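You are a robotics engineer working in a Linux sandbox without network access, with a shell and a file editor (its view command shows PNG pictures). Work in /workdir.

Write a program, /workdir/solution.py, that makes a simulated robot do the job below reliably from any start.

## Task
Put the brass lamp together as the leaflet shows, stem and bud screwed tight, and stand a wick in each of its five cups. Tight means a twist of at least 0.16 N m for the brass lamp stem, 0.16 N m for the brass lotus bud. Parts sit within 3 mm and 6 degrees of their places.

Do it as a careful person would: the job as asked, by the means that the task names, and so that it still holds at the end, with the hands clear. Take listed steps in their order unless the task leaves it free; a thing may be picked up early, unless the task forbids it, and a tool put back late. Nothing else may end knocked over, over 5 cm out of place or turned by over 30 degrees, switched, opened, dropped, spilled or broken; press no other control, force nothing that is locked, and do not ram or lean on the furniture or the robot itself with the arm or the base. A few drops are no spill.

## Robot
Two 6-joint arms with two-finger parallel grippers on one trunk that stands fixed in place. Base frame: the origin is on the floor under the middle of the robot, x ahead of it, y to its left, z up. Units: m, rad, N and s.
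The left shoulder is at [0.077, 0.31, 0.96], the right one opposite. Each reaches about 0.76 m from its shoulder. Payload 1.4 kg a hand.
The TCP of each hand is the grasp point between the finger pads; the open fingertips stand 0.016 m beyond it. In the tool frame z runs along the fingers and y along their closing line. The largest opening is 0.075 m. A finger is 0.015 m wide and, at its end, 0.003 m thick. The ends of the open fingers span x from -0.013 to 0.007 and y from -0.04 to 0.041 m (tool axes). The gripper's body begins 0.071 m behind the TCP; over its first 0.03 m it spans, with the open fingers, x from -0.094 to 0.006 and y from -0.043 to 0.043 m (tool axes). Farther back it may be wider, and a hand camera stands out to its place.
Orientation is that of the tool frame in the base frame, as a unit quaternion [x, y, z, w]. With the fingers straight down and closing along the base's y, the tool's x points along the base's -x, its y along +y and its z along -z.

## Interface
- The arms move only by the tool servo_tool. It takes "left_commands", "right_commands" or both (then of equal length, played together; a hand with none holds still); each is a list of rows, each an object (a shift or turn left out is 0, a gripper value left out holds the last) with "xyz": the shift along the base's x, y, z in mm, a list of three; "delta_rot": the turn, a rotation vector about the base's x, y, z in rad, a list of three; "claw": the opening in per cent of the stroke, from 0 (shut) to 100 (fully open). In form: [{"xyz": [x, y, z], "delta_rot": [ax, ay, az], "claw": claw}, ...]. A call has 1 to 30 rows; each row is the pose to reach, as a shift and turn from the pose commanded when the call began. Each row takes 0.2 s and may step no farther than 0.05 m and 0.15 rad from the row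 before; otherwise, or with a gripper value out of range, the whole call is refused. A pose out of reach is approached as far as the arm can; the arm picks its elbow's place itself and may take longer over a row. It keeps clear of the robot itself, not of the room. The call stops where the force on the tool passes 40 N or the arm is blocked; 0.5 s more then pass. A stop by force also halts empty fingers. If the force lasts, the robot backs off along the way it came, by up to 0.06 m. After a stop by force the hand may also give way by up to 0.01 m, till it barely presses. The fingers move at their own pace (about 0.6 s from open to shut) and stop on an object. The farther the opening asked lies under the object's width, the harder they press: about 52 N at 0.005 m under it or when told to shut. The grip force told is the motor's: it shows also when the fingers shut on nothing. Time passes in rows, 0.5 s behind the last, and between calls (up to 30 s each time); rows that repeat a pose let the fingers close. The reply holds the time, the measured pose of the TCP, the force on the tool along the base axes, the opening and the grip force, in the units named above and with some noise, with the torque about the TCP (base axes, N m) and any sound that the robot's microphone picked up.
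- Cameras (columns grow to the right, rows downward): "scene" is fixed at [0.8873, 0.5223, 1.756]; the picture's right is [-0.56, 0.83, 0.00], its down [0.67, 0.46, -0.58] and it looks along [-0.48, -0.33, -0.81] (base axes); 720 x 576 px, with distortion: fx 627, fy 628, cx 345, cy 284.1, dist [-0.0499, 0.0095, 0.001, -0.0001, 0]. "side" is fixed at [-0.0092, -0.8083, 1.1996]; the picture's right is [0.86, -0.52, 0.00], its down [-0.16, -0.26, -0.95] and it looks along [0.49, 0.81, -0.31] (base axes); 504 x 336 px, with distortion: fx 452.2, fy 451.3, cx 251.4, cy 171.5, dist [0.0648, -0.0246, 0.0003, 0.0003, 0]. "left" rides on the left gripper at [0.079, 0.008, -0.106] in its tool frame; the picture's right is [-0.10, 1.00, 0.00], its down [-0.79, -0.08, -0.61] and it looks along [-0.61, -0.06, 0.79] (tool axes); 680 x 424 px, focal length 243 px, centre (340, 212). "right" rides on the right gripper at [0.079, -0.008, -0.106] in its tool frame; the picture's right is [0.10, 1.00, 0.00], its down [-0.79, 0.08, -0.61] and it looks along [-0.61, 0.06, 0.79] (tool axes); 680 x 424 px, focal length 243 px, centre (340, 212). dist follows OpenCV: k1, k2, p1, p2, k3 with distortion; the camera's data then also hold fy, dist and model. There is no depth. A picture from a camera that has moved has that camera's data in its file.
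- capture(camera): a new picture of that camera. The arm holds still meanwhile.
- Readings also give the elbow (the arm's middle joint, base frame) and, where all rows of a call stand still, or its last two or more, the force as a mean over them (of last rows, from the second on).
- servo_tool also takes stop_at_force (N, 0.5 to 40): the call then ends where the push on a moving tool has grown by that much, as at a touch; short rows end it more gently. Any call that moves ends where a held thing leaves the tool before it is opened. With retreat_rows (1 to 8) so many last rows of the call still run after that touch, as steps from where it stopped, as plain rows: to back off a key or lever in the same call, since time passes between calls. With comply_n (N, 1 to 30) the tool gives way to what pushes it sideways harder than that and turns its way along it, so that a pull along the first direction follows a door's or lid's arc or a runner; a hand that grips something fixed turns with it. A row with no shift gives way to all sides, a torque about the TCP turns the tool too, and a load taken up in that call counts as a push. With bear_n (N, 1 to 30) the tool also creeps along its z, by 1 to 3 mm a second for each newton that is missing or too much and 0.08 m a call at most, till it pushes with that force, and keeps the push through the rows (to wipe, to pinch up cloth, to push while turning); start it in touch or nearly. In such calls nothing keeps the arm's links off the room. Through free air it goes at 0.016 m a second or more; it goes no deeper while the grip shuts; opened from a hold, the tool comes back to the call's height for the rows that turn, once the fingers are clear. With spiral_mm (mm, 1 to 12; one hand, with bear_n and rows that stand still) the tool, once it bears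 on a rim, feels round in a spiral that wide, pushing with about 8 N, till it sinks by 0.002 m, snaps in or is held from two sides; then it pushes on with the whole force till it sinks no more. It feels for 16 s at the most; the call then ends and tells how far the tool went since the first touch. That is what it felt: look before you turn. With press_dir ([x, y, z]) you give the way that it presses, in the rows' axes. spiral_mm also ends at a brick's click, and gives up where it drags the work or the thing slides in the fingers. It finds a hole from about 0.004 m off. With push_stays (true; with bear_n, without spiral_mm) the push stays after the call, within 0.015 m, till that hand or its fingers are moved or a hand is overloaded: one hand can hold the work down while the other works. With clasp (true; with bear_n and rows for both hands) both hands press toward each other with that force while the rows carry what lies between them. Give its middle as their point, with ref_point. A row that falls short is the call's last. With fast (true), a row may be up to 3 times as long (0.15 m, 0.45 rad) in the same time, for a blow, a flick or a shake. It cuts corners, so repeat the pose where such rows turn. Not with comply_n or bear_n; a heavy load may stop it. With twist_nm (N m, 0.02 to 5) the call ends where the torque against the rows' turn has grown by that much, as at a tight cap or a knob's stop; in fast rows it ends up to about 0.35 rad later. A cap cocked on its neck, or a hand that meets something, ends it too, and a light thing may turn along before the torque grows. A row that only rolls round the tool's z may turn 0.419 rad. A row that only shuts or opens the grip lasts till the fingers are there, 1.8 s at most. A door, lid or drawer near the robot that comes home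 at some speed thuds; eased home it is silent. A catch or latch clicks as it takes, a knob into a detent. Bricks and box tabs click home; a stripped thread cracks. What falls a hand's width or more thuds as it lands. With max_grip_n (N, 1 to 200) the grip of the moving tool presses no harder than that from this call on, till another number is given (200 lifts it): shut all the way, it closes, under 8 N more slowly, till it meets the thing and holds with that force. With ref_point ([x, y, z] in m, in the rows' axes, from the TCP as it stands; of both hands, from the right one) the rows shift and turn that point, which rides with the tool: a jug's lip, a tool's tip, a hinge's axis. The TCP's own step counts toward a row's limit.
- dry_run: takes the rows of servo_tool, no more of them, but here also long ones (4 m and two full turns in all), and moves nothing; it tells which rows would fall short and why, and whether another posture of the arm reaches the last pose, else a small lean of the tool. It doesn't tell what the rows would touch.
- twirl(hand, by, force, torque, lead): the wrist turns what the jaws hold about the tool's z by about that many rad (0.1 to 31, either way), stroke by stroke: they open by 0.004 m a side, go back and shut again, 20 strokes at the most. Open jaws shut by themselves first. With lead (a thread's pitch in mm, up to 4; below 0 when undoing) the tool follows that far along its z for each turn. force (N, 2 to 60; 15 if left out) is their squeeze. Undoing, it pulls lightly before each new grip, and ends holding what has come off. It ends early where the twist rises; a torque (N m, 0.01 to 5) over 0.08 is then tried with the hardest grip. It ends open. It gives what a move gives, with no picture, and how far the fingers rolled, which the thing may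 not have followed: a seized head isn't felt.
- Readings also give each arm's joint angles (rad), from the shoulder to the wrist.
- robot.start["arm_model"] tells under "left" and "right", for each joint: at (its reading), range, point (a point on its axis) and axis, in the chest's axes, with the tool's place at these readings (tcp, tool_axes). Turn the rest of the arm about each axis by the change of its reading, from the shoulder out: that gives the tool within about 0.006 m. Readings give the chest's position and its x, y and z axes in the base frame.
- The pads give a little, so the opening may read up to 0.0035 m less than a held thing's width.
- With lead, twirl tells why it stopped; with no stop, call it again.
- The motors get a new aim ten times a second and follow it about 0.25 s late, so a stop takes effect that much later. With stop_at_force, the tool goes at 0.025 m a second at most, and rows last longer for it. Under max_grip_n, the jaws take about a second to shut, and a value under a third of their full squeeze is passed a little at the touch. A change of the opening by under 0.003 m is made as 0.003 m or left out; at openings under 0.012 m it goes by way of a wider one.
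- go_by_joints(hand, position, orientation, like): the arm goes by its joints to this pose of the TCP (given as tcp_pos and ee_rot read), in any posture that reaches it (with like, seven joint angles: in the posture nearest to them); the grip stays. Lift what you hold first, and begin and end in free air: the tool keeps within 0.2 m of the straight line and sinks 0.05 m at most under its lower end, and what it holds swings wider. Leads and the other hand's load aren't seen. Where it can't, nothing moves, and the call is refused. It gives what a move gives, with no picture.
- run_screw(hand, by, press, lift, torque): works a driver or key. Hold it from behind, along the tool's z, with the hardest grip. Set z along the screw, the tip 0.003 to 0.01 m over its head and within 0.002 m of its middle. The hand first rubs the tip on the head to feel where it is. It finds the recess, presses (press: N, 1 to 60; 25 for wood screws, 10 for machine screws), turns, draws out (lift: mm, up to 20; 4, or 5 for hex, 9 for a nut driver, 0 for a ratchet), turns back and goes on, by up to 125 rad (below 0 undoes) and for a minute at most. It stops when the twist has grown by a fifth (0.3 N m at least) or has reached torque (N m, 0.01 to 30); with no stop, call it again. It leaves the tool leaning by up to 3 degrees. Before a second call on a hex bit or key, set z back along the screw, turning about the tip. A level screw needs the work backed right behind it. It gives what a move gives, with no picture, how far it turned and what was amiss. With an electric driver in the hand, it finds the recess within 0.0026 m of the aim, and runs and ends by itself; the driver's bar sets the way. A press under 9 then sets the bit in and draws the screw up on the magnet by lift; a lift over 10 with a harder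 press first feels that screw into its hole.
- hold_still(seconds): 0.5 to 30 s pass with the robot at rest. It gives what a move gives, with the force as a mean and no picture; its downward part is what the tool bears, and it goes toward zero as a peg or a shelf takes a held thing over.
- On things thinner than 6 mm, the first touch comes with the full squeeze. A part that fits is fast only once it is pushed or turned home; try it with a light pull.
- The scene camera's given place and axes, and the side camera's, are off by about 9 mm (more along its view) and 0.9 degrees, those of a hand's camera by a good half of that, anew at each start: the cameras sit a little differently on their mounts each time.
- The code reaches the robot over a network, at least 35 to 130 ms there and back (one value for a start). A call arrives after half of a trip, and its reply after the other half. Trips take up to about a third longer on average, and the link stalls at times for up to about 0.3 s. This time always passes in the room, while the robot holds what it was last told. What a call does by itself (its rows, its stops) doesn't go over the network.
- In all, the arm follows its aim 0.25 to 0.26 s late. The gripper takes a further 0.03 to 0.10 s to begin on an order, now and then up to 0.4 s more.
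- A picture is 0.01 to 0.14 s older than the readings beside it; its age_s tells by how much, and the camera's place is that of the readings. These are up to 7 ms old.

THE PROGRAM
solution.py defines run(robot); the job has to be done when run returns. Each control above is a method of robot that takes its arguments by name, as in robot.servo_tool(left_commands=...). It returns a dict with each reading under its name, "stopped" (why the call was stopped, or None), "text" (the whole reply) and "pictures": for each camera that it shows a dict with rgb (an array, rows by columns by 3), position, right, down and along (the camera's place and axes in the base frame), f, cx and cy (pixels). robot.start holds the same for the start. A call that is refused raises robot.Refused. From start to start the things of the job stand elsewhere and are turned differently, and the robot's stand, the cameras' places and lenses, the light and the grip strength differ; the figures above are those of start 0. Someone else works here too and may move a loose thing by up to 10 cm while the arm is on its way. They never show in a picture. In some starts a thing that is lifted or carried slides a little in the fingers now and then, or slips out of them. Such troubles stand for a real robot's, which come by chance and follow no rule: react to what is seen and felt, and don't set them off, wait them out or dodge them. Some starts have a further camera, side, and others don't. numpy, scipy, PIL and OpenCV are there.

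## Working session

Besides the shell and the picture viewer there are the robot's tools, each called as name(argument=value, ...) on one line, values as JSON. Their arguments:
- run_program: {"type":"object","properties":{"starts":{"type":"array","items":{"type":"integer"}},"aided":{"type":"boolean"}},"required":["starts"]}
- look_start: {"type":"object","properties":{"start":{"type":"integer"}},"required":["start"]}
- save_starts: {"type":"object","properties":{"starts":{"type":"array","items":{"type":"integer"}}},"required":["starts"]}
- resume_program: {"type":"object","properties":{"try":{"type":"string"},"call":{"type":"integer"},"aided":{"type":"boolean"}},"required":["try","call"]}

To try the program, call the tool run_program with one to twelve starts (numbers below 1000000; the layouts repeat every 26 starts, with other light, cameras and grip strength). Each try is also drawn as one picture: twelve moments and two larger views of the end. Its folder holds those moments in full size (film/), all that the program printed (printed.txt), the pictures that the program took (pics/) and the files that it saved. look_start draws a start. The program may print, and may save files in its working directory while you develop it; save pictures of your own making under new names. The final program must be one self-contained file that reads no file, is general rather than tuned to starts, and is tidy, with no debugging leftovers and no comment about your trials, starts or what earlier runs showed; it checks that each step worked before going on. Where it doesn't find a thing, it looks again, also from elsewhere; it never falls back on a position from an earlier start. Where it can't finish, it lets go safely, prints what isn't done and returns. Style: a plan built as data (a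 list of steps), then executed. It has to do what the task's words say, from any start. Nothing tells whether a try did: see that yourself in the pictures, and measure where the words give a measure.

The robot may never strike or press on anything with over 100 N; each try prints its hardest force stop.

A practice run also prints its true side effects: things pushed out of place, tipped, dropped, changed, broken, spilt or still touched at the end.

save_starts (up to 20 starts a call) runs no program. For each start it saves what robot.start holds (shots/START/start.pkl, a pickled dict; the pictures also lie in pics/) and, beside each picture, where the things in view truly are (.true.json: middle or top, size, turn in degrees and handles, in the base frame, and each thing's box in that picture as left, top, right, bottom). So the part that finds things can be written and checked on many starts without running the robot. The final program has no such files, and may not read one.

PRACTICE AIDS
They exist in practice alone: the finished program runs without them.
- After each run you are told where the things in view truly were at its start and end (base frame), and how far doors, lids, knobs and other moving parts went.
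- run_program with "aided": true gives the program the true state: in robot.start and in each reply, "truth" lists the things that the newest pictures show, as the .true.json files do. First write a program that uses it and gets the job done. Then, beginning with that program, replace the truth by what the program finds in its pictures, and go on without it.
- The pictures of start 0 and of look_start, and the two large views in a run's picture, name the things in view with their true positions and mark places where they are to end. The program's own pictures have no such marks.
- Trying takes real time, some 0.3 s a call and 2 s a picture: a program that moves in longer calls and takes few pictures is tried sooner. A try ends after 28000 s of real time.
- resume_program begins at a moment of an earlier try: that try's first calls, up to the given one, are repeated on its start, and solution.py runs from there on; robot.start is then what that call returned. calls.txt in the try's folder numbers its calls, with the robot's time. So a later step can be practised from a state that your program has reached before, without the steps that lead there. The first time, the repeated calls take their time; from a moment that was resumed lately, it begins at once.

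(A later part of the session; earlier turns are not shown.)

```bash
cd /workdir && cat dev/src/65_paths.py; head -260 dev/src/70_job.py
```

```text
# ---------------------------------------------------------------- paths and viewpoints

MARGIN = 12 * MM


def clearances(arm, scene, joints, opening):
    """The spheres of the arm and its load in these postures, and how far each keeps from everything."""
    centres, radii = arm_spheres(arm, joints, opening, arm.held.skin[::3] if arm.held else np.zeros((0, 3)))
    gaps = scene.distance(centres, scene.parts) - radii
    if arm.held:  # should it slip out, it is to fall on the counter
        gaps[:, 0] = np.minimum(gaps[:, 0], scene.over_counter(centres[:, 0]))
    return centres, gaps


def plan_path(arm, scene, goal, opening, chance):
    """Postures from the present one to the goal, with free straight moves between them."""
    ends = np.array([arm.joints, goal])
    end_centres, end_gaps = clearances(arm, scene, ends, opening)

    def free(joints):
        centres, gaps = clearances(arm, scene, joints, opening)
        allowed = (end_gaps - MM + 0.2 * norm(centres[:, None] - end_centres)).min(1)
        return (gaps > np.minimum(allowed, MARGIN)).all(1)

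    @cache
    def passable(i, j):
        steps = np.linspace(nodes[i], nodes[j], int(5 * lengths[i, j]))
        return free(steps[3::6]).all() and free(steps).all()

    nodes = ends
    shares, rises, backs = np.reshape(np.meshgrid([0, 0.5, 1], [0.02, 0.05, 0.1, 0.16, 0.22], [0, 0.04, 0.1]), (3, -1))
    for spread in (0, 0.15, 0.3, 0.5):
        blends = ends[0] + shares[:, None] * (ends[1] - ends[0]) + chance.normal(0, spread, (len(shares), 6))
        joints, slack = arm.backward(shift(z=rises) @ arm.forward(blends) @ shift(z=-backs))
        nodes = np.r_[nodes, joints[(slack > 0.05) & free(joints)]]
        tips = arm.forward(nodes)[:, :3, 3]
        lengths = norm(tips[:, None] - tips) / 0.04 + norm(nodes[:, None] - nodes) / 0.3 + 3
        links = lengths.copy()
        while (before := shortest_path(links, indices=0, return_predecessors=True)[1])[1] >= 0:
            chain = [1]
            while chain[0]:
                chain.insert(0, before[chain[0]])
            blocked = next((pair for pair in zip(chain, chain[1:]) if not passable(*sorted(pair))), None)
            if blocked is None:
                return nodes[chain]
            links[blocked] = links[blocked[::-1]] = np.inf
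    raise Trouble("there is no free path")


def eased(arm, postures):
    """Joint angles, one for each servo row, that begin and end each stretch gently."""
    path = []
    for start, end in zip(postures, postures[1:]):
        way = twist_between(arm.forward(start), arm.forward(end))
        rows = int(1.5 * max(norm(way[:3]) / 0.04, norm(way[3:]) / 0.13, abs(end - start).max() / 0.13)) + 2
        path += [start + (end - start) * (1 - np.cos(np.pi * row / rows)) / 2 for row in range(1, rows + 1)]
    return path


def plan_vantage(arm, scene, part, near, eyes, chance, lowest=0.0):
    """A tool pose round the one given that shows the part well, and from another side than these eyes."""
    pivot, view, screens = shift(*part.middle), View(arm, arm.picture), scene.screens(part)
    window = view.clear * (1 - view.silhouette(arm.held.skin)) if arm.held else view.clear
    marks = part.skin[::len(part.skin) // 40 + 1]
    for spread in (1, 1.6, 2.5):
        swings, nudges = spread * chance.normal(size=(2, 1500, 6)) * [[(0, 0, 0, 0.3, 0.3, 0.5)], [(0.025,) * 3 + (0.2,) * 3]]
        poses = nudged(pivot, swings) @ inverse(pivot) @ nudged(near, nudges)
        joints, slack = arm.backward(poses)
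        shown = sample(window, np.round(view.project(transform(view.tool @ inverse(poses), marks)))).mean(1)
        sights = (poses @ arm.mount)[:, :3, 3] - part.middle
        apart = norm(unit(sights)[:, None] - unit(np.reshape(eyes, (-1, 3)) - part.middle)).min(1, initial=0.6)
        worth = (0.2 + apart) * np.minimum(max(0.15, 2 * part.reach) / norm(sights), 1) / (1 + 0.1 * norm(joints - arm.joints))
        best = np.argsort(-worth * shown * (slack > 0.1) * (poses[:, 2, 3] > lowest))[:250]
        best = best[(slack[best] > 0.1) & (poses[best, 2, 3] > lowest)]
        best = best[clearances(arm, scene, joints[best], arm.width)[1].min(1, initial=1) > MARGIN + 8 * MM][:24]
        shares = np.array([visible_outline(part, view.as_from(joints[k]), screens)[4] for k in best])
        if len(best) > 3 and shares.max() > 0.1:
            return poses[best[(worth[best] * shares).argmax()]]
    raise Trouble(f"there is no view of the {part.shape.name}")


# ---------------------------------------------------------------- the job

SURVEY = {  # tool poses for the first pictures: x, y, z, heading, lean, roll
    "left": [(0.27, 0.28, 1.06, -0.1, 0.6, 0.0), (0.42, 0.2, 1.06, -0.2, 0.5, 0.0), (0.30, 0.10, 0.96, -0.2, 0.1, 0.0),
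             (0.38, 0.06, 0.96, -0.6, 0.15, 1.1), (0.46, 0.05, 0.96, -0.1, 0.3, 0.0), (0.38, -0.03, 0.98, -1.2, 0.4, 0.0),
             (0.33, -0.04, 0.95, -0.8, 0.15, -0.9)],
    "right": [(0.33, -0.47, 0.97, -0.3, 0.3, 0.0), (0.37, -0.45, 0.88, 0.2, 0.25, 0.0), (0.28, -0.30, 1.04, 0.0, 0.6, 0.0),
              (0.40, -0.30, 0.96, 0.0, 0.1, 1.2), (0.52, -0.27, 0.95, 0.0, 0.25, 0.0), (0.43, -0.17, 0.98, 1.0, 0.35, 0.0),
              (0.27, -0.17, 0.95, 0.1, 0.05, 0.0), (0.38, -0.08, 0.96, 0.6, 0.15, -1.1), (0.47, -0.08, 0.955, 0.1, 0.3, 0.0),
              (0.35, 0.06, 0.97, 0.8, 0.3, 0.0)]}
SEATS = {FOOT: 0.0, DISH: 42 * MM, STEM: 56 * MM, RING: 155 * MM, BUD: 171 * MM}  # heights in the finished lamp
STUDS = {DISH: FOOT, STEM: FOOT, RING: STEM, BUD: STEM}  # on whose stud each part goes
THREADS, LEAD = {STEM: 6 * np.pi, BUD: 12 * np.pi}, 0.2 * MM  # about how far they turn till tight, and sink for each rad
TIGHT = 0.22  # N m; the task asks for 0.16
CUP_FLOORS = CUPS @ shift(z=2.5 * MM)
SEATED = np.r_[2 * MM, 2 * MM, 2 * MM, 0.01, 0.01, 0.2]  # doubts about a part on the lamp,
GRIPPED = np.r_[[1.2 * MM] * 3, [0.03] * 3]  # about one in the hand,
SLIPPED = np.r_[[5 * MM] * 3, [0.2] * 3]  # and about one that has slid there


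def best_fit(trials, views, screens, reaches=(8, 5, 3, 3, 2, 2)):
    """Fit each (part, doubt) and give the best part; a later one has to be clearly better."""
    best = None
    for part, doubt in trials:
        fit_outline(part, views, doubt, screens, reaches)
        if best is None or part.match > best.match + 0.04:
            best = part
    return best


class Job:
    """What is known of the counter and the lamp, and the steps that work on them."""

    def __init__(self, robot):
        self.arms = [Arm(robot, name) for name in SURVEY]
        self.chance = np.random.default_rng(0)
        self.scene = None
        self.lamp, self.cups = {}, {}  # the parts put together, by shape, and the wicks, by cup
        self.turned = {}  # how far the stem and the bud have been screwed on
        self.last_seen = None  # where a part got lost

    def loose(self, shape):
        return [part for part in self.scene.without(*self.lamp.values(), *self.cups.values()) if part.shape is shape]

    # moving

    def move(self, arm, pose, opening=None):
        goal, slack = arm.backward(pose)
        if slack < 0:
            raise Trouble("a pose is out of reach")
        postures = plan_path(arm, self.scene, goal, max(arm.width, opening or 0), self.chance)
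        note("move", arm.name, pose[:3, 3], len(postures))
        arm.run(eased(arm, postures), opening)
        arm.trim(postures[-1] - postures[-2])

    def park(self, arm):
        pose = tool_pose(0.15, 0.56 * arm.side, 1.07, 1.25 * arm.side, 0.5)
        if norm(arm.pose[:3, 3] - pose[:3, 3]) > 0.05:
            self.move(arm, pose)

    def travel(self, arm, pose, opening=None):
        """Bring one hand to the pose, with the other out of its way."""
        self.park(self.arms[arm is self.arms[0]])
        self.move(arm, pose, opening)

    def back_off(self, arm):
        arm.withdraw(arm.pose @ shift(z=-RUN_UP))

    def lift(self, arm):
        arm.withdraw(shift(z=LIFT) @ arm.pose)

    # looking

    def views_of(self, arm, part, near, eyes=(), count=2, lowest=0.0):
        """Pictures of the part from round the pose near, from sides unlike each other and the given eyes."""
        views = []
        for _ in range(count):
            self.travel(arm, plan_vantage(arm, self.scene, part, near, [*eyes, *(view.eye for view in views)], self.chance, lowest))
            views.append(arm.look())
        return views

    def views_from_above(self, part, lowest=0.0):
        x, y, z = part.middle
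        arm = min(self.arms, key=lambda arm: abs(y - 0.8 * arm.base[1] - 0.2 * arm.pose[1, 3]))
        away = part.middle - arm.base
        near = tool_pose(x, y, z, np.arctan2(away[1], away[0]), np.clip(3.5 * (norm(away[:2]) - 0.38), 0, 0.9))
        return self.views_of(arm, part, shift(z=max(0.05, lowest - z - 0.02)) @ near @ shift(z=-0.05), lowest=lowest)

    def survey(self):
        """Calibrate both hands and find the board, the mat and the parts."""
        aside = lambda arm: arm.follow(straight(arm.pose, tool_pose(0.22, 0.36 * arm.side, 1.0, 0, 0.1), 0.04, 0.13))
        views = []
        for arm, other in (self.arms, self.arms[::-1]):
            aside(other)
            for place in SURVEY[arm.name]:
                arm.follow(straight(arm.pose, tool_pose(*place), 0.04, 0.12))
                views.append(arm.look())
        calibrate(self.arms, views)
        board = find_board(views)
        self.scene = scene = Scene(board, find_mat(views, board))
        for shape in (FOOT, DISH, RING, STEM, BUD, WICK):
            places = scene.places_for(shape, board[:3, 3] + (0, 0.04, 0), np.array([0.18, 0.36]))
            scene.parts += search(shape, views, places, scene, len(CUPS) if shape is WICK else 1)
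        note("survey", board[:3, 3], self.scene.mat[:3, 3], *[f"\n   {p.shape.name} {p.middle} {p.tilt / DEG:.0f} {p.match:.2f}" for p in scene.parts])

    def seek(self, shape, wanted=1):
        """Look over the counter, from the likeliest place on, till so many loose parts of this shape are known."""
        scene, views = self.scene, []
        likeliest = transform(scene.board.pose, PEG + (0.04, 0, 0)) if self.last_seen is None else self.last_seen
        spots = transform(scene.board.pose, grid((-0.13, -0.27, 0), (0.13, 0.39, 0), 0.13).reshape(-1, 3))
        for spot in [likeliest, *sorted(spots, key=lambda spot: norm(spot - likeliest))]:
            missing = wanted - len(self.loose(shape))
            if missing <= 0:
                break
            with suppress(Trouble):
                mark = Part(WICK, shift(*spot[:2], scene.ground(spot)))
                views = views[-6:] + self.views_from_above(mark, lowest=0.87 if STEM in self.lamp else 0.93)
                scene.parts += search(shape, views, scene.places_for(shape, spot, 0.1), scene, missing)
            note("seek", shape.name, spot, [(p.middle, round(p.match, 2)) for p in self.loose(shape)])
        self.last_seen = None
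        if not self.loose(shape):
            raise Trouble(f"the {shape.name} wasn't found")
        return self.loose(shape)

    def refind(self, part, views):
        """Bring a loose part in line with fresh views; if it has gone far, the step has to begin again."""
        scene, shape, before = self.scene, part.shape, part.middle
        trials = [(Part(shape, part.pose), ANYHOW)]
        if part.tilt < 12 * DEG:
            yaw = np.arctan2(part.pose[1, 0], part.pose[0, 0])
            trials.insert(0, (Part(shape, shift(*part.pose[:2, 3], scene.ground(before)) @ turn("z", yaw)), STANDING))
        found = best_fit(trials, views, scene.screens(part))
        scene.parts.remove(part)
        note("refind", shape.name, (twist_between(part.pose, found.pose) * 1e3).round(1), "tilt %.0f match %.2f colour %.2f" % (found.tilt / DEG, found.match, colour_share(found, views)), [v.id for v in views])
        if found.match < 0.7 or colour_share(found, views) < 0.6:
            near = search(shape, views, scene.places_for(shape, before, 0.12), scene, 1)
            near += [found] * bool(found.match > 0.5 and colour_share(found, views) > 0.7)
            if not near:
                self.last_seen = before
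                raise Trouble(f"the {shape.name} is no longer there")
            found = max(near, key=lambda near: near.match)
        part.pose, part.match = found.pose, found.match
        scene.parts.append(part)
        if norm(part.middle - before) > 15 * MM:
            raise Trouble(f"the {shape.name} has been moved")

    def height_of(self, shape):
        """How high a part sits on the lamp just now."""
        return SEATS[shape] + (LEAD * max(THREADS[shape] - self.turned[shape], 0) if shape in THREADS else 0)

    def column(self):
        """The lamp's round parts as one part."""
        bodies = [(shape.bodies[0][0], shift(z=self.height_of(shape))) for shape in self.lamp if shape is not RING]
        return Part(Shape("lamp", bodies, core=(0, 0)), shift(*self.lamp[FOOT].pose[:2, 3], TABLE))

    def refind_lamp(self, views):
        """Bring the lamp in line with fresh views and tell whether they show it; if it has gone far, the step has to begin again."""
        column, before = self.column(), self.lamp[FOOT].middle
        screens = self.scene.screens(*(part for part in self.lamp.values() if part.shape is not RING))
        found = best_fit([(self.column(), STANDING)], views, screens, (8, 5, 3, 2))
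        if found.match < 0.55:
            trials = [(found, STANDING)] + [(Part(column.shape, pose), STANDING) for pose in brassy_places(column.shape, column.pose, views)]
            found = best_fit(trials, views, self.scene.screens(*self.lamp.values(), *self.cups.values()), (8, 5, 3, 2))
        note("lamp", (twist_between(self.lamp[FOOT].pose, found.pose) * 1e3).round(1), "match %.2f" % found.match, [v.id for v in views])
        if found.match < 0.5:
            return False
        for shape, part in self.lamp.items():
            yaw = np.arctan2(part.pose[1, 0], part.pose[0, 0]) if shape is RING else 0.0
            part.pose = shift(*transform(found.pose, self.height_of(shape) * UP)) @ turn("z", yaw)
        if RING in self.lamp:
            ring = self.lamp[RING]
            trials = [(Part(RING, ring.pose @ turn("z", yaw * DEG)), SEATED) for yaw in (0, 12, -12, 24, -24, 36)]
            best = best_fit(trials, views, self.scene.screens(ring), reaches=(5, 3, 2))
            note("ring", (twist_between(ring.pose, best.pose) * 1e3).round(1), "match %.2f" % best.match)
            ring.pose, ring.match = best.pose, best.match
            for cup, wick in self.cups.items():
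                wick.pose = ring.pose @ CUP_FLOORS[cup]
        if norm(self.lamp[FOOT].middle - before) > 15 * MM:
            raise Trouble("the lamp has been moved")
        return True

    def sight_lamp(self, arm, part, near, views=()):
        """Look at a part of the lamp from two sides round the pose near, and from more till the lamp is made out."""
        views = list(views)
        for count in range(2, 6):
            views += self.views_of(arm, part, near, [view.eye for view in views], count - len(views))
            if self.refind_lamp(views):
                return views
            part = self.lamp[FOOT]
        raise Trouble("the lamp can't be made out")

    def refind_held(self, arm, views):
        """See how the part sits in the hand."""
        views = [view.as_from(arm.joints) for view in views]
        tool = views[0].tool
        found = best_fit([(arm.held.moved(tool), doubt) for doubt in (GRIPPED, SLIPPED)], views, [], reaches=(6, 4, 3, 2))
        note("held", found.shape.name, (twist_between(tool @ arm.held.pose @ shift(*found.shape.middle), found.pose @ shift(*found.shape.middle)) * 1e3).round(1), "match %.2f" % found.match, "w %.1f" % (arm.width * 1e3), [v.id for v in views])
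        if found.match > 0.4:
            arm.held = found.moved(inverse(tool))

    # taking and giving

    def take(self, part, goals):
        """Pick the part up in a grip that suits one of the goals or a resting place; gives the route."""
        shape = part.shape
        route = plan_route(self.arms, self.scene, part, goals)
        if route.arm:
            near = route.take @ shift(z=-RUN_UP)
            views = self.views_of(route.arm, part, near, [(near @ route.arm.mount)[:3, 3]])
        else:
            views = self.views_from_above(part)
        self.refind(part, views)
        route = plan_route(self.arms, self.scene, part, goals)
        if not route.arm:
            raise Trouble(f"the {shape.name} is out of reach")
        arm, planned = route.arm, part.pose
        note("route", shape.name, arm.name, "%.1f" % route.cost, (inverse(part.pose) @ route.take)[:3, 2:].T, "relay" * all(route.goal is not goal for goal in goals))
        self.travel(arm, route.take @ shift(z=-RUN_UP), route.width + FINGER_ROOM)
        views.append(arm.look())
        last = best_fit([(Part(shape, planned), SEATED)], views[-1:], self.scene.screens(part))
        self.refind(part, views if last.match > 0.4 else views[-1:])
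        take = part.pose @ inverse(planned) @ route.take
        arm.approach(take, -RUN_UP * take[:3, 2])
        arm.grip(0, 5 if shape is WICK else 8 if route.width > 0.04 else 200)
        note("gripped", shape.name, "%.1f" % (arm.width * 1e3), (twist_between(take, arm.pose) * 1e3).round(1))
        if not 0.4 * route.width < arm.width < route.width + 4 * MM:
            raise Trouble(f"the {shape.name} isn't between the fingers")
        self.scene.parts.remove(part)
        arm.held = part.moved(inverse(arm.pose))
        pads = transform(inverse(take), part.middle)[1] - arm.held.middle[1]
        arm.held = arm.held.moved(shift(y=pads))  # the jaws centre it
        arm.burden_point = arm.held.middle
        arm.bear(shape.weight)
        self.lift(arm)
        self.check_hold(arm)
        return route

    def check_hold(self, arm):
        if arm.width < 0.3 * arm.held.shape.width:
            raise Trouble(f"the {arm.held.shape.name} has slipped out")

    def let_go(self, arm):
        """Open the hand and draw it back; gives the part as it was left."""
        part, arm.held = arm.held.moved(arm.pose), None
        self.scene.parts.append(part)
        arm.bear(0, arm.width + FINGER_ROOM)
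        self.back_off(arm)
        return part

    def set_down(self, arm, goals):
        """Put the held part at one of the goals; gives that goal's number and the part."""
        k, pose = plan_giving(arm, self.scene, goals)
        self.travel(arm, shift(z=LIFT) @ pose)
        held = arm.held
        self.refind_held(arm, [arm.look()])
        if norm(held.skin - arm.held.skin).max() > MM:
            pose = plan_giving(arm, self.scene, goals[k:k + 1])[1]
        above = shift(z=8 * MM) @ pose
```

```bash
cd /workdir && tail -n +261 dev/src/70_job.py; cat dev/harness.py dev/x_job.py dev/x_probe.py dev/build.py
```

```text
        asked = arm.approach(above, (LIFT - 8 * MM) * UP)
        arm.follow(straight(above, pose, 3 * MM) + (asked - above))
        note("down", (twist_between(pose, arm.pose) * 1e3).round(1), "rise %.1f" % (1e3 * ((pose @ arm.held.pose)[2, 3] - goals[k][2, 3])))
        self.check_hold(arm)
        return k, self.let_go(arm)

    def fetch(self, shape, goals):
        """Get a part into a hand that can put it at one of the goals, by way of resting places if need be; gives that arm."""
        for arm in self.arms:
            if arm.held:
                return arm
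        part = min(self.seek(shape), key=lambda part: (part.tries, part.tilt < 30 * DEG, part.middle[1]))
        part.tries += 1
        for _ in range(3):
            route = self.take(part, goals)
            if any(route.goal is goal for goal in goals):
                return route.arm
            part = self.set_down(route.arm, [route.goal])[1]
        raise Trouble(f"no grip on the {shape.name} will do")

    def recover(self, keep_hold):
        """Draw the hands back, and empty them unless they are to keep hold."""
        for arm in self.arms:
            cramped = self.scene and clearances(arm, self.scene, arm.joints[None], arm.width)[1].min() < MARGIN
            if arm.held and arm.width > 0.3 * arm.held.shape.width:
                if cramped:
                    self.lift(arm)
                if not keep_hold:
                    self.set_down(arm, resting_places(self.scene, arm.held.moved(arm.pose), self.scene.parts))
                continue
            if arm.held:
                self.last_seen, arm.held = arm.pose[:3, 3], None
            arm.bear(0, np.clip(arm.width + FINGER_ROOM, 0.03, MAX_OPENING))
            if cramped:
                self.back_off(arm)

    # the steps

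    def find_foot(self):
        for shape in (STEM, FOOT):
            part = self.seek(shape)[0]
        self.lamp[FOOT] = part
        self.scene.mind_leaflet(part)

    def mount(self, shape):
        """Put a part on its stud."""
        if shape in self.lamp:
            return
        carrier = self.lamp[STUDS[shape]]
        depth = SEATS[carrier.shape] + carrier.shape.height - SEATS[shape]
        seat_on = lambda carrier: carrier.pose @ shift(z=carrier.shape.height - depth)
        arm = self.fetch(shape, [seat_on(carrier)])
        above = lambda height: shift(z=depth + height) @ plan_giving(arm, self.scene, [seat_on(carrier)])[1]
        views = self.sight_lamp(arm, carrier, above(0.03))
        self.refind_held(arm, views)
        self.travel(arm, above(0.02))
        views.append(arm.look())
        self.refind_lamp(views)
        self.refind_held(arm, views[-1:])
        stud = best_fit([(Part(carrier.shape, carrier.pose), SEATED)], views, self.scene.screens(carrier), reaches=(3, 2))
        note("stud", (twist_between(carrier.pose, stud.pose) * 1e3).round(1), "%.2f" % stud.match)
        seat = shift(*seat_on(stud if stud.match > 0.6 else carrier)[:3, 3])
        seated = plan_giving(arm, self.scene, [seat])[1]
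        self.thread(arm, shift(z=seat[2, 3] - (seated @ arm.held.pose)[2, 3]) @ seated, depth)
        self.lamp[shape] = self.let_go(arm)
        self.turned[shape] = 0.0
        self.check_seat(arm, self.lamp[shape])

    def thread(self, arm, seated, depth):
        """Feel for the stud, which reaches by depth above the seat, and slide the held part down on it."""
        shape, top = arm.held.shape, (seated @ arm.held.pose)[:3, 3] + depth * UP
        asked = arm.approach(shift(z=depth + 6 * MM) @ seated, 14 * MM * UP)

        def peck(spot):
            start = shift(*spot) @ asked
            arm.follow([*straight(arm.pose, shift(z=start[2, 3] - arm.pose[2, 3]) @ arm.pose, 6 * MM), start, start,
                        *straight(start, shift(z=-19 * MM) @ start, 4 * MM)])
            self.check_hold(arm)
            reached = (arm.pose @ arm.held.pose)[:3, 3] - top
            note("peck", (spot[:2] * 1e3).round(1), (reached * 1e3).round(1), arm.force)
            return reached

        # a screwed part drops only a little, so a touch beside its hole first tells the stud's true height
        level = max(peck(6 * MM * unit(seated[:3, 1] * (1, 1, 0)))[2], -5 * MM) if shape in THREADS else -5 * MM
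        spots = grid((-8 * MM, -8 * MM, 0), (8 * MM, 8 * MM, 0), 0.5 * MM).reshape(-1, 3)
        takes = lambda offset: np.exp(-(norm((spots - offset)[..., :2]) / (1.5 * MM)) ** 4)
        belief = 1 / (1 + (norm(spots) / (3 * MM)) ** 2) ** 2
        for _ in range(24):
            spot = spots[(takes(spots[:, None]) @ belief).argmax()]
            reached = peck(spot)
            if reached[2] < level - 2.3 * MM and norm(reached[:2]) < 10 * MM:
                break
            level = max(level, (level + reached[2]) / 2)
            belief *= (1 - 0.7 * takes(spot)) * (1 - 0.7 * takes(reached))
        else:
            raise Trouble(f"the {shape.name} doesn't go on its stud")
        if shape not in THREADS:
            arm.follow(straight(arm.pose, shift(z=-depth - reached[2] - 4 * MM) @ arm.pose, 4 * MM))
        note("seated", (((arm.pose @ arm.held.pose)[:3, 3] - top + depth * UP) * 1e3).round(1), arm.force)

    def verify(self, arm, part, doubts, sits_right):
        """Look at a part just put on the lamp, twice if need be; gives it as it was seen if it doesn't sit right."""
        views = [arm.look()]
        for count in (1, 2):
            views += self.views_of(arm, part, arm.pose, [view.eye for view in views], count)
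            views = self.sight_lamp(arm, part, arm.pose, views)
            found = best_fit([(Part(part.shape, part.pose), doubt) for doubt in doubts], views, self.scene.screens(part))
            note("seat", part.shape.name, ((found.middle - part.middle) * 1e3).round(1), "tilt %.1f match %.2f" % (found.tilt / DEG, found.match))
            if found.match > 0.5 and found.tilt < 6 * DEG and sits_right(found.middle - part.middle):
                return None
        return found

    def check_seat(self, arm, part):
        """See that a part is at its place on the lamp; if not, it counts as loose again."""
        astray = self.verify(arm, part, (SEATED, SLIPPED), lambda miss: norm(miss) < 5 * MM)
        if astray:
            part.pose = astray.pose
            del self.lamp[part.shape]
            raise Trouble(f"the {part.shape.name} doesn't sit right")

    def tighten(self, shape):
        """Turn a part clockwise, stroke by stroke, till the wrist feels it tight."""
        self.mount(shape)
        part = self.lamp[shape]
        arm, first, sweep = plan_strokes(self.arms, self.scene, part)
        note("strokes", arm.name, "%.0f" % (sweep / DEG), (inverse(part.pose) @ first)[:3, 2:].T)
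        count = int(np.ceil(sweep / (30 * DEG)))
        stroke = turn("z", np.linspace(0, -sweep, 4 * count + 1)) @ inverse(part.pose) @ first
        views = self.sight_lamp(arm, self.column(), part.pose @ stroke[2 * count] @ shift(z=-RUN_UP))
        self.travel(arm, part.pose @ stroke[0] @ shift(z=-RUN_UP), shape.width + FINGER_ROOM)
        self.refind_lamp(views + [arm.look()])
        arm.approach(part.pose @ stroke[0], -RUN_UP * stroke[0, :3, 2])

        def resistance(start, end):
            arm.follow(part.pose @ stroke[4 * start + 1:4 * end + 1])
            return arm.moment[2]

        idle, tight, limit = [resistance(leg, leg + 1) for leg in range(count)], 0, max(self.turned[shape], THREADS[shape]) + 15
        note("idle", np.array(idle))
        while tight < 2:
            if self.turned[shape] > limit:
                raise Trouble(f"the {shape.name} doesn't get tight")
            views = [arm.look()]
            arm.follow(part.pose @ stroke[-2::-1])
            self.refind_lamp(views + [arm.look()])
            arm.grip(0)
            if arm.width < 0.5 * shape.width:
                raise Trouble(f"the {shape.name} isn't between the fingers")
            arm.burden, arm.burden_point = np.r_[1.5 * UP, 0, 0, 0], np.zeros(3)
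            marks = range(count + 1) if tight or self.turned[shape] + sweep > THREADS[shape] - 1 else (0, count)
            for start, end in zip(marks, marks[1:]):
                torque = resistance(start, end) - idle[end - 1]
                self.turned[shape] += sweep * (end - start) / count
                tight = tight + 1 if torque > TIGHT and self.turned[shape] > 0.6 * THREADS[shape] else 0
                note("turn", "%.1f %.2f" % (self.turned[shape], torque), (twist_between(part.pose @ stroke[4 * end], arm.pose) * 1e3).round(0), arm.force, "%.1f" % (arm.width * 1e3))
                if tight == 2:
                    break
            arm.bear(0, shape.width + FINGER_ROOM)
        self.turned[shape] = max(self.turned[shape], THREADS[shape])
        self.back_off(arm)

    def fill_cups(self, count):
        """Stand wicks in the cups till so many are filled."""
        while len(self.cups) < count:
            ring, free = self.lamp[RING], [cup for cup in range(len(CUPS)) if cup not in self.cups]
            goals = lambda: list(ring.pose @ CUP_FLOORS[free] @ shift(z=1.0 * MM))
            arm = self.fetch(WICK, goals())
            views = self.sight_lamp(arm, ring, shift(z=LIFT) @ plan_giving(arm, self.scene, goals())[1])
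            self.refind_held(arm, views)
            k, wick = self.set_down(arm, goals())
            self.cups[free[k]] = wick
            self.check_wick(arm, free[k])

    def check_wick(self, arm, cup):
        """See that a wick stands upright in the middle of this cup; if not, it counts as loose again."""
        wick = self.cups[cup]
        astray = self.verify(arm, wick, (SEATED * (1, 1, 0.5, 1, 1, 1), SLIPPED), lambda miss: norm(miss[:2]) < 2.8 * MM)
        if astray:
            wick.pose = astray.pose
            del self.cups[cup]
            raise Trouble("a wick doesn't stand right")

    def clear_hands(self):
        for arm in self.arms:
            self.park(arm)


PLAN = [
    ("look the counter over", Job.survey),
    ("find the foot", Job.find_foot),
    ("put the dish on the foot", Job.mount, DISH),
    ("stand the stem on the foot", Job.mount, STEM),
    ("screw the stem tight", Job.tighten, STEM),
    ("put the ring on the stem", Job.mount, RING),
    ("stand the bud on the stem", Job.mount, BUD),
    ("screw the bud tight", Job.tighten, BUD),
    *[(f"stand wick {count} in a cup", Job.fill_cups, count) for count in range(1, len(CUPS) + 1)],
    ("draw the hands back", Job.clear_hands),
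]
ATTEMPTS = 8


def carry_out(job, title, action, *arguments):
    """Do one step, afresh after each trouble; tells whether it got done."""
    for attempt in range(ATTEMPTS):
        try:
            action(job, *arguments)
            return True
        except Trouble as trouble:
            print(f"{title}: {trouble}")
            note("TROUBLE", title, trouble)
        for _ in range(3):
            with suppress(Trouble):
                job.recover(keep_hold=attempt % 2 == 0)
                break
    return False


def run(robot):
    job = Job(robot)
    for number, step in enumerate(PLAN):
        if not carry_out(job, *step):
            with suppress(Trouble):
                job.clear_hands()
            print("Not done: " + "; ".join(title for title, *_ in PLAN[number:]))
            return
    print("The lamp is put together, with a wick in each cup.")
import pickle,base64,zlib,traceback,time as _time
np.set_printoptions(precision=4,suppress=True,linewidth=220)
_OUT=open('out.txt','w'); _VIEWS=[]; _CALLS=[]
def note(*w):
    print('[%d]'%len(_CALLS),*w,file=_OUT); _OUT.flush()
_lk=Arm.look
def _look(arm):
    s=_lk(arm); pic=arm.picture; s.id=len(_VIEWS)
    _VIEWS.append(dict(hand=arm.name,pic={k:pic[k] for k in('f','cx','cy')},png=cv2.imencode('.png',np.asarray(pic['rgb']))[1],reading=s.reading.copy(),width=s.width,offset=arm.offset.copy(),mount=arm.mount.copy(),call=len(_CALLS),held=arm.held and (arm.held.shape.name,arm.held.pose.copy())))
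    return s
Arm.look=_look
class Spy:
    def __init__(s,r): s.r=r; s.start=r.start; s.Refused=r.Refused; s.truth=r.start.get('truth')
    def __getattr__(s,n):
        def f(**k):
            o=getattr(s.r,n)(**k)
            if o.get('truth'): s.truth=o['truth']
            _CALLS.append((n,k,{a:b for a,b in o.items() if a!='pictures'}))
            return o
        return f
def dump(robot):
    pickle.dump(dict(views=_VIEWS,calls=_CALLS,start={k:v for k,v in robot.start.items() if k!='pictures'},cams={h:{k:v for k,v in p.items() if k!='rgb'} for h,p in robot.start.get('pictures',{}).items()}),open('log.pkl','wb'))
def guarded(fn):
    def run(robot):
        r=Spy(robot)
        try: fn(r)
        except BaseException: note(traceback.format_exc()); print('EXC')
        finally: dump(r)
    return run
_POINTS={}
class _P(pickle.Pickler):
    def persistent_id(s,o):
        if isinstance(o,(Spy,)) or type(o).__name__=='Fake': return 'robot'
        if isinstance(o,Shape): return o.name
        if isinstance(o,View): return 'view'
        if isinstance(o,np.ndarray) and o.shape==(424,680,3): return 'rgb'
    def reducer_override(s,o):
        if isinstance(o,type) and globals().get(o.__name__) is o: return (eval,('_G[%r]'%o.__name__,))
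        return NotImplemented
def freeze(state):
    import io;b=io.BytesIO();_P(b).dump(state);return b.getvalue()
def thaw(blob,robot):
    import io,builtins;builtins._G=globals()
    u=pickle.Unpickler(io.BytesIO(blob));u.persistent_load=lambda k:robot if k=='robot' else None if k=='view' else np.zeros((424,680,3),np.uint8) if k=='rgb' else globals()[k.upper()]
    return u.load()
def restore(robot): return thaw(zlib.decompress(base64.b85decode(STATE)),robot)
def checkpoint(name,state):
    note('checkpoint',name);open('state_%s_%d.pkl'%(name,len(_CALLS)),'wb').write(freeze(state))
def main(robot):
    first=0
    if 'STATE' in globals():
        first,job=restore(robot)
        if 'PATCH' in globals(): first=PATCH(job,first)
    else: job=Job(robot)
    for number in range(first,min(len(PLAN),LAST)):
        note('STEP',PLAN[number][0],'t=%s'%(_CALLS[-1][2].get('time') if _CALLS else 0))
        if not carry_out(job,*PLAN[number]):
            print('FAILED',PLAN[number][0]);note('FAILED');return
        checkpoint('s%d'%(number+1),(number+1,job))
    note('DONE t=%s'%_CALLS[-1][2].get('time'))
LAST=99
run=guarded(main)
def main(robot):
    first,job=restore(robot);rng=np.random.default_rng(1);out=[]
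    for arm in job.arms[:1]:
        job.park(job.arms[1])
        job.move(arm,tool_pose(.3,.1,1.0,-.6,.2))
        n=0
        while n<260:
            pose=tool_pose(rng.uniform(.18,.36),rng.uniform(-.3,.15),rng.uniform(.77,.98),rng.uniform(-np.pi,np.pi),rng.uniform(0,1.2),rng.uniform(-np.pi,np.pi))
            q,slack=arm.backward(pose)
            if slack<.06: continue
            n+=1
            path=np.linspace(arm.aim,q-arm.offset,9)[1:];start=arm.as_read(arm.aim)
            rows=[{"xyz":(t[:3]/MM).tolist(),"delta_rot":t[3:].tolist()} for t in (twist_between(start,p) for p in arm.as_read(path))]
            try: r=robot.dry_run(**{arm.name+'_commands':rows})['text']
            except robot.Refused as e: r='REFUSED '+str(e)
            out.append((arm.name,path,r))
            if n<12: note(r[:400])
    pickle.dump(out,open('probe.pkl','wb'))
run=guarded(main)
import sys,glob,base64,pickle,zlib
# build.py [harness.py] [state.pkl]  -> solution.py
src=''.join(open(f).read() for f in sorted(glob.glob('/workdir/dev/src/*.py')))
open('/workdir/dev/lamp.py','w').write(src)
if len(sys.argv)>1 and sys.argv[1]!='lib':
    src+='\n'+open('/workdir/dev/harness.py').read()
    if len(sys.argv)>2: src+='\nSTATE=%r\n'%base64.b85encode(zlib.compress(open(sys.argv[2],'rb').read())).decode()
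    src+='\n'+open(sys.argv[1]).read()
if len(sys.argv)<2 or sys.argv[1]!='lib': open('/workdir/solution.py','w').write(src)
```

```bash
cd /workdir && for s in 0 1 2 3 4 6 7 9 12 20; do echo "== $s"; awk '/STEP stand the stem/,/STEP screw the stem/' runs/019_start$s/out.txt | grep -E "route|gripped|held|stud|approach|peck|seat|TROUBLE" | cut -c1-150 | head -32; done
```

```text
== 0
[74] route stem right 0.4 [[ 0.8529  0.1504 -0.5   ]
[77] approach [0.3 1.9 0.9 0.5 3.5 2.5]
[78] approach [ 0.2 -1.  -0.8  1.4 -2.7 -2.7]
[79] approach [ 0.1 -1.1  0.  -0.8 -3.8 -0.7]
[80] gripped stem 23.0 [0.2 1.3 0.3 1.2 4.1 1.5]
[86] held stem [  0.6  -0.1   0.6 -27.8   8.2 -27.7] match 0.92 w 23.0 [28, 29]
[88] held stem [ 0.3  0.2 -0.  -0.1 -0.7 -0. ] match 0.91 w 23.0 [30]
[88] stud [ 0.1  0.2 -0.4 11.6 -4.3  5.9] 0.79
[89] approach [ 0.1 -0.4 -2.8 -5.7  4.3 -0.6]
[90] approach [-0.6 -0.6 -2.  -2.   4.1  0. ]
[91] approach [ 0.7 -0.  -0.1  2.2 -4.3 -1.1]
[92] peck [-3.9  4.6] [ 2.7  8.6 -0. ] [1.  1.5 0.2]
[93] peck [0. 0.] [ 6.1  5.  -0.2] [1.1 1.6 0.3]
[94] peck [-1.  -0.5] [6.9 5.4 0.2] [4.2 4.  1.1]
[95] peck [1.5 0.5] [ 7.8  5.5 -0.8] [-0.1  1.3 -0.2]
[96] peck [-0.5  2. ] [ 5.9  7.7 -0.9] [1.1 0.7 0.5]
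[97] peck [ 1. -2.] [ 9.3  4.6 -0.6] [1.3 1.8 0. ]
[98] peck [-2.5  0.5] [ 1.   2.2 -8.5] [-1.2 -0.9  0.1]
[98] seated [1.  2.2 3.5] [-1.2 -0.9  0.1]
[104] seat stem [-0.1  0.7  0.1] tilt 0.5 match 0.83
== 1
[71] route stem left 0.2 [[ 0.4545 -0.5417 -0.7071]
[74] approach [-1.5 -1.6  0.4 -2.5  0.6 -0.5]
[75] approach [ 1.3  0.6 -0.   2.1 -2.9 -1.4]
[76] approach [ 0.9  0.5  0.8 -3.9 -1.6  3.6]
[77] gripped stem 23.1 [-0.4 -1.2 -0.3  3.8  1.5 -3.5]
[79] TROUBLE stand the stem on the foot the arm was stopped: stopped in row 7 (left hand): the held thing left the tool; the commanded pose is now the
[167] TROUBLE stand the stem on the foot the stem wasn't found
[182] route stem left 0.2 [[ 0.3536 -0.6124 -0.7071]
[185] approach [-0.1  0.5  0.1  4.3  2.4 -2.1]
[186] gripped stem 22.9 [-0.2 -0.8 -0.  -4.8 -2.8  1.4]
[192] held stem [ -0.1  -0.2   0.2 -12.6  -4.6  -2.6] match 0.88 w 23.1 [70, 71]
[194] held stem [ 0.1 -0.1  0.1  2.1  4.1 -0. ] match 0.91 w 23.1 [72]
[194] stud [ 0.6  0.3 -0.3  4.6 -9.  -1.7] 0.75
[195] approach [ 0.1 -0.4  0.5 -1.1 -1.1  0.9]
[196] peck [1.  5.9] [13.3  1.7 -0.5] [-0.9 -1.3  2.5]
[197] peck [0. 0.] [12.4 -2.7 -0.6] [-0.9  0.8  3. ]
[198] peck [-1.  -0.5] [11.3 -3.6 -0.3] [ 0.3 -0.5  1.8]
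[199] peck [1.5 0.5] [13.  -3.2 -5.8] [ 1.3  0.3 -1.4]
[200] peck [-0.5  2. ] [12.7 -2.2 -0.5] [-0.2  0.2  1. ]
[201] peck [ 1. -2.] [13.7 -4.8 -2.1] [ 1.6  0.6 -0.2]
[202] peck [-2.5  0.5] [ -1.7  -1.5 -11. ] [-0.8 -0.6  1.4]
[202] seated [-1.7 -1.5  1. ] [-0.8 -0.6  1.4]
[214] TROUBLE stand the stem on the foot the lamp can't be made out
== 2
[74] route stem left 0.2 [[ 0.4545 -0.5417 -0.7071]
[77] approach [-1.4 -2.5 -0.5  0.2  1.4 -4.3]
[78] approach [ 1.8  1.6  1.1 -0.3 -4.6  6.5]
[79] approach [ 1.6 -0.1 -0.5 -4.9 -1.2  0.9]
[80] gripped stem 23.1 [-0.5 -1.   1.5  4.6  0.3 -0.4]
[86] held stem [  0.    1.6  -1.    5.3  -5.3 -11.3] match 0.94 w 23.1 [30, 31]
[88] held stem [ 0.2 -0.1 -0.3 -0.5 -2.1 -0. ] match 0.93 w 23.1 [32]
[88] stud [ 0.2 -0.2  0.2  3.3 -0.2  1. ] 0.83
[89] approach [ 0.2 -0.2  1.1 -1.5 -7.4 -0.3]
[90] approach [0.5 0.3 0.5 1.5 0.8 1.8]
[91] peck [1.  5.9] [12.7  5.1 -0.9] [-0.8 -0.4  3.2]
[92] peck [0. 0.] [12.2 -0.8 -1.1] [-1.6  0.9  2.9]
[93] peck [-1.  -0.5] [12.  -1.6 -1.1] [-1.5  0.1  2.2]
[94] peck [1.5 0.5] [10.9 -2.3 -7.3] [-0.1 -0.1 -1.1]
[95] peck [-0.5  2. ] [13.7  0.3 -1. ] [-0.8  0.   1.5]
[96] peck [ 1. -2.] [13.2 -2.4 -1.1] [-0.4 -0.4  2.7]
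[97] peck [-2.5  0.5] [11.9 -1.3 -0.8] [-1.   0.3  1.5]
[98] peck [-1.5 -2. ] [12.1 -3.  -0.9] [-0.2 -0.1  1.8]
[99] peck [1.5 2. ] [14.8  1.1 -0.9] [-1.1 -0.8  2.2]
[100] peck [ 2.5 -1. ] [15.8 -2.1 -1.2] [-0.4  0.2  1.7]
[101] peck [-1.5  2.5] [ -0.    1.9 -11.2] [ 0.2 -0.2 -0.6]
[101] seated [-0.   1.9  0.8] [ 0.2 -0.2 -0.6]
[113] TROUBLE stand the stem on the foot the lamp can't be made out
== 3
[68] route stem right 0.1 [[ 0.5     0.     -0.866 ]
[71] approach [ 0.2 -0.3  0.1  1.2  0.3  0.2]
[72] gripped stem 23.0 [ 0.6 -0.2 -0.2 -0.4 -1.2 -1. ]
[78] held stem [-0.1 -0.8  0.7 -2.7  1.9  0.7] match 0.83 w 22.7 [28, 29]
[80] held stem [-0.3 -0.4  0.5  0.7 -1.2 -0. ] match 0.86 w 22.7 [30]
[80] stud [0.1 0.  0.3 0.7 1.8 0. ] 0.91
[81] approach [-0.5 -0.1 -2.1 -3.9  7.1 -0. ]
[82] approach [ 0.6  0.6  0.8  3.  -2.4 -1.2]
[83] approach [-0.5 -1.   0.6 -1.8 -0.9  0.5]
[84] peck [-4.6  3.9] [ 3.2 13.  -1.1] [ 0.9 -0.4  1.7]
[85] peck [0. 0.] [ 5.5  7.1 -0.7] [1.8 1.2 4.2]
[86] peck [-1.  -0.5] [ 8.8  9.2 -0.3] [4.3 2.7 3.8]
[87] peck [1.5 0.5] [  1.5   1.  -10.6] [-0.4 -0.6 -1.3]
[87] seated [1.5 1.  1.4] [-0.4 -0.6 -1.3]
[99] TROUBLE stand the stem on the foot the lamp can't be made out
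== 4
[89] route stem right 0.4 [[ 0.6964  0.1228 -0.7071]
[92] approach [ 1.9 -1.6  1.5  4.1 -8.5 -1.8]
[93] approach [-0.6  1.7  0.5 -1.9  0.2  2.7]
[94] approach [-0.5 -0.4 -0.3 -2.5  4.5 -1.7]
[95] gripped stem 23.2 [ 0.7  0.1  0.3  1.2 -6.   0.2]
[101] held stem [0.3 0.  0.7 2.8 8.4 7.9] match 0.89 w 23.2 [34, 35]
[103] held stem [ 0.2  0.3 -0.1 -5.1  2.9 -0. ] match 0.89 w 23.2 [36]
[103] stud [ 0.1 -0.2  0.4  5.8  2.   3.9] 0.78
[104] approach [ 0.6  0.5  7.   8.8 -5.3 -0.3]
[105] approach [ 0.3  0.  -0.7  0.2  0.9 -0.3]
[106] peck [-5.2  3. ] [ 1.3 11.1 -0.6] [3.1 6.7 0.5]
[107] peck [0. 0.] [ 3.5  4.2 -4.2] [-1.3 -1.9 -2.7]
[107] seated [3.5 4.2 7.8] [-1.3 -1.9 -2.7]
[113] seat stem [ 0.3  0.3 -0. ] tilt 0.7 match 0.76
== 6
[89] route stem right 0.4 [[ 0.8529  0.1504 -0.5   ]
[92] approach [ 0.3  0.8  1.6  0.2 -2.3  0.5]
[93] approach [-0.3 -0.1 -1.1  0.1  3.3 -0.4]
[94] approach [ 0.2 -0.   0.9  1.3 -3.8 -0.3]
[95] gripped stem 23.0 [-0.2 -0.2 -0.9 -2.3  3.5 -1.3]
[101] held stem [ 0.5  2.4 -2.  -2.3  2.1 -1. ] match 0.54 w 23.0 [33, 34]
[103] held stem [-0.1 -0.2 -0.8 -0.8  4.4 -0. ] match 0.46 w 23.0 [35]
[103] stud [-0.9 -0.3 -0.2  2.2  6.6 -1.6] 0.79
[104] approach [-1.3 -1.   0.8 -1.   3.   0.2]
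[105] approach [-1.4 -1.7  0.6 -7.1  7.  -1.9]
[106] approach [ 0.2  0.4 -0.1 -2.4  0.7  1.8]
[107] peck [-4.6  3.9] [1.1 8.5 3.8] [2.6 3.3 0.3]
[108] peck [0. 0.] [3.7 3.8 3.5] [1.1 1.1 0.9]
[109] peck [-1.  -0.5] [3.4 5.4 3.6] [1.7 1.9 0.4]
[110] peck [1.5 0.5] [3.3 3.  3.7] [0.3 0.5 1.2]
[111] peck [-0.5  2. ] [2.7 5.6 3.2] [1.5 2.2 0.8]
[112] peck [ 1. -2.] [5.5 3.  2.3] [ 1.5  1.  -1.6]
[113] peck [-2.5  0.5] [2.2 4.7 0.3] [ 2.3  1.4 -1.1]
[113] seated [ 2.2  4.7 12.3] [ 2.3  1.4 -1.1]
[119] seat stem [-0.1 -0.3 -0.1] tilt 0.3 match 0.84
== 7
[78] route stem right 0.4 [[ 0.8138  0.2962 -0.5   ]
[81] approach [ 1.2  2.5 -0.2  1.4 -1.9 -1.5]
[82] approach [-0.6 -1.1  2.8  2.4 -1.6  5.2]
[83] approach [-0.  -1.3  0.2 -1.5 -1.9 -0.9]
[84] gripped stem 23.2 [ 0.3  1.5  0.1  0.3 -0.5  0.5]
[86] TROUBLE stand the stem on the foot the arm was stopped: stopped in row 7 (right hand): the held thing left the tool; the commanded pose is now th
[98] route stem right 0.4 [[ 0.8138  0.2962 -0.5   ]
[101] approach [-0.1  1.5 -1.4 -2.5  0.1 -2.5]
[102] approach [ 0.5 -0.9  1.  -0.  -3.5  4.1]
[103] approach [-0.5 -0.1  0.3  0.7 -0.1  0.7]
[104] gripped stem 23.2 [ 0.6  0.3 -0.1 -1.1 -1.1 -1.2]
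[110] held stem [  0.8   1.   -0.5 -43.2 -22.4 -32.7] match 0.91 w 23.2 [35, 36]
[112] held stem [ 0.1  0.1 -0.1 -0.5  1.2  0. ] match 0.95 w 23.2 [37]
[112] stud [-0.3 -0.1 -0.3  6.3 10.3 -1.5] 0.77
[113] approach [ 0.4 -0.3 -4.  -1.  -0.3 -3.6]
[114] approach [-0.9 -0.8 -1.3 -5.2  3.2  1.7]
[115] approach [ 0.7  1.6  5.2  7.3 -3.7  0.9]
[116] peck [-4.6  3.9] [ 0.4  8.8 -0.2] [-2.5 -3.1  0.3]
[117] peck [0. 0.] [4.1 5.8 0.5] [2.1 3.8 0.1]
[118] peck [-1.  -0.5] [5.5 6.8 0. ] [ 0.4  2.5 -0.1]
[119] peck [1.5 0.5] [ 5.3  6.1 -0.3] [-0.1  1.3  0.1]
[120] peck [-0.5  2. ] [ 2.5  7.3 -0.4] [-0.1 -1.2  0.8]
[121] peck [ 1. -2.] [ 4.3  3.  -1.1] [0.4 0.4 0.4]
[122] peck [-2.5  0.5] [-0.1  3.8 -5.8] [ 0.7  0.9 -1.1]
[122] seated [-0.1  3.8  6.2] [ 0.7  0.9 -1.1]
[128] seat stem [ 0.  -0.2 -0.1] tilt 0.6 match 0.89
== 9
[71] route stem right 0.2 [[ 0.6964 -0.1228 -0.7071]
[74] approach [ 1.  -0.2  0.2 -1.6 -1.6  2.3]
[75] approach [-0.2 -0.   0.8  1.2  0.7 -0.4]
[76] gripped stem 23.2 [ 1.4 -0.1 -0.  -1.6 -3.4  0.1]
[82] held stem [ 0.1  0.   0.3 -5.8  0.2 -2. ] match 0.90 w 23.2 [28, 29]
[84] held stem [-0.   0.1  0.1 -1.4  0.8 -0. ] match 0.92 w 23.2 [30]
[84] stud [-0.1 -0.3  0.5 13.1 -9.8  7.4] 0.81
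[85] approach [-0.3 -0.3 -1.8  2.6 -0.4  0.1]
[86] approach [ 0.6  0.2  4.7  2.4 -0.2 -0.3]
[87] approach [ 0.7 -0.7 -1.5 -2.   0.2 -3.5]
[88] peck [-3.9  4.6] [ 3.2 10.  -1.1] [0.8 0.4 0.2]
[89] peck [0. 0.] [ 8.7  5.8 -1.1] [1.6 2.5 1.2]
[90] peck [-1.  -0.5] [ 6.8  5.5 -0.8] [0.2 0.3 0.5]
[91] peck [1.5 0.5] [ 7.3  5.2 -0.8] [-0.1  0.4  0.6]
[92] peck [-0.5  2. ] [ 6.3  7.  -1.1] [0.1 0.4 0.7]
[93] peck [ 1. -2.] [11.8  7.  -1.2] [1.9 2.  1.1]
[94] peck [-2.5  0.5] [ -0.7   0.1 -10.8] [-1.5 -0.6 -1.9]
[94] seated [-0.7  0.1  1.2] [-1.5 -0.6 -1.9]
[106] TROUBLE stand the stem on the foot the lamp can't be made out
== 12
[73] route stem right 0.4 [[ 0.866  -0.     -0.5   ]
[76] approach [ 2.7 -0.8  2.3  0.  -4.2  2.2]
[77] approach [-0.6  0.4 -0.5 -0.6 -0.6 -1. ]
[78] gripped stem 22.8 [ 1.6 -0.5  0.6 -0.4  0.   1.5]
[85] held stem [ -0.6   1.9   0.7 -16.2  -0.7 -33.6] match 0.90 w 22.8 [28, 29]
[87] held stem [ 0.3  0.2 -0.  -4.   5.3  0. ] match 0.89 w 22.8 [30]
[87] stud [ 0.1  0.4 -0.2 -4.2 -0.3  2.3] 0.51
[88] approach [ 0.8  0.2  1.4  3.  -2.  -0.7]
[89] approach [ 0.2 -0.9 -1.6 -5.   4.4 -2.3]
[90] approach [-0.4  0.7 -1.7  0.8  1.7  3.8]
[91] peck [-3.9  4.6] [ 1.6  7.6 -0.9] [-1.5 -1.  -0.2]
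[92] peck [0. 0.] [ 6.3  5.  -1. ] [0.6 0.2 1.3]
[93] peck [-1.  -0.5] [ 3.9  3.4 -0.9] [ 0.3 -0.2  0.1]
[94] peck [1.5 0.5] [ 6.5  5.4 -1.3] [ 0.3 -0.2 -0.5]
[95] peck [-0.5  2. ] [ 6.3  6.5 -1.3] [0.3 0.3 0.3]
[96] peck [ 1. -2.] [ 6.2  2.8 -1.5] [-0.5 -0.3 -0.1]
[97] peck [-2.5  0.5] [ 3.9  4.5 -1. ] [ 0.1 -0.1  1. ]
[98] peck [-1.5 -2. ] [ 3.8  1.6 -1.1] [ 0.  -0.1  0.3]
[99] peck [ 2.5 -1. ] [ 8.3  3.6 -1.7] [-0.4  0.   0.5]
[100] peck [1.  2.5] [ 4.   4.5 -8.5] [-2.9 -3.3  1.3]
[100] seated [4.  4.5 3.5] [-2.9 -3.3  1.3]
[106] seat stem [ 0.2 -0.   0.6] tilt 1.6 match 0.60
== 20
[77] route stem right 0.2 [[ 0.7071 -0.     -0.7071]
[80] approach [ 0.3 -1.1  1.  -3.3 -5.5  2. ]
[81] approach [ 0.4  1.3  1.1  2.7 -1.8 -0.4]
[82] approach [-1.  -1.4 -0.7 -1.5  0.4 -0.9]
[83] gripped stem 23.2 [ 1.3  1.1  0.8  0.3 -1.5 -0.4]
[89] held stem [  0.5   0.2  -0.2 -24.7   1.9   5.7] match 0.77 w 23.2 [30, 31]
[91] held stem [-0.5 -0.4  0.3  4.8 -4.7 -0. ] match 0.90 w 23.2 [32]
[91] stud [ -0.9   0.3  -0.6  14.7   3.7 -10.2] 0.79
[92] approach [-0.4 -0.8 -3.6 -7.6  4.6 -0.4]
[93] approach [ 0.4  0.1 -0.1  0.3 -1.5 -1.4]
[94] peck [-3.9  4.6] [ 3.1 10.2  0.1] [0.4 0.3 1.5]
[95] peck [0. 0.] [9.9 9.7 0.3] [4.  4.3 2.6]
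[96] peck [-1.  -0.5] [11.1 10.9  0.2] [2.6 1.9 0.8]
[97] peck [1.5 0.5] [  2.2   1.1 -11. ] [-1.2 -0.5  0.5]
[97] seated [2.2 1.1 1. ] [-1.2 -0.5  0.5]
[109] TROUBLE stand the stem on the foot the lamp can't be made out
```

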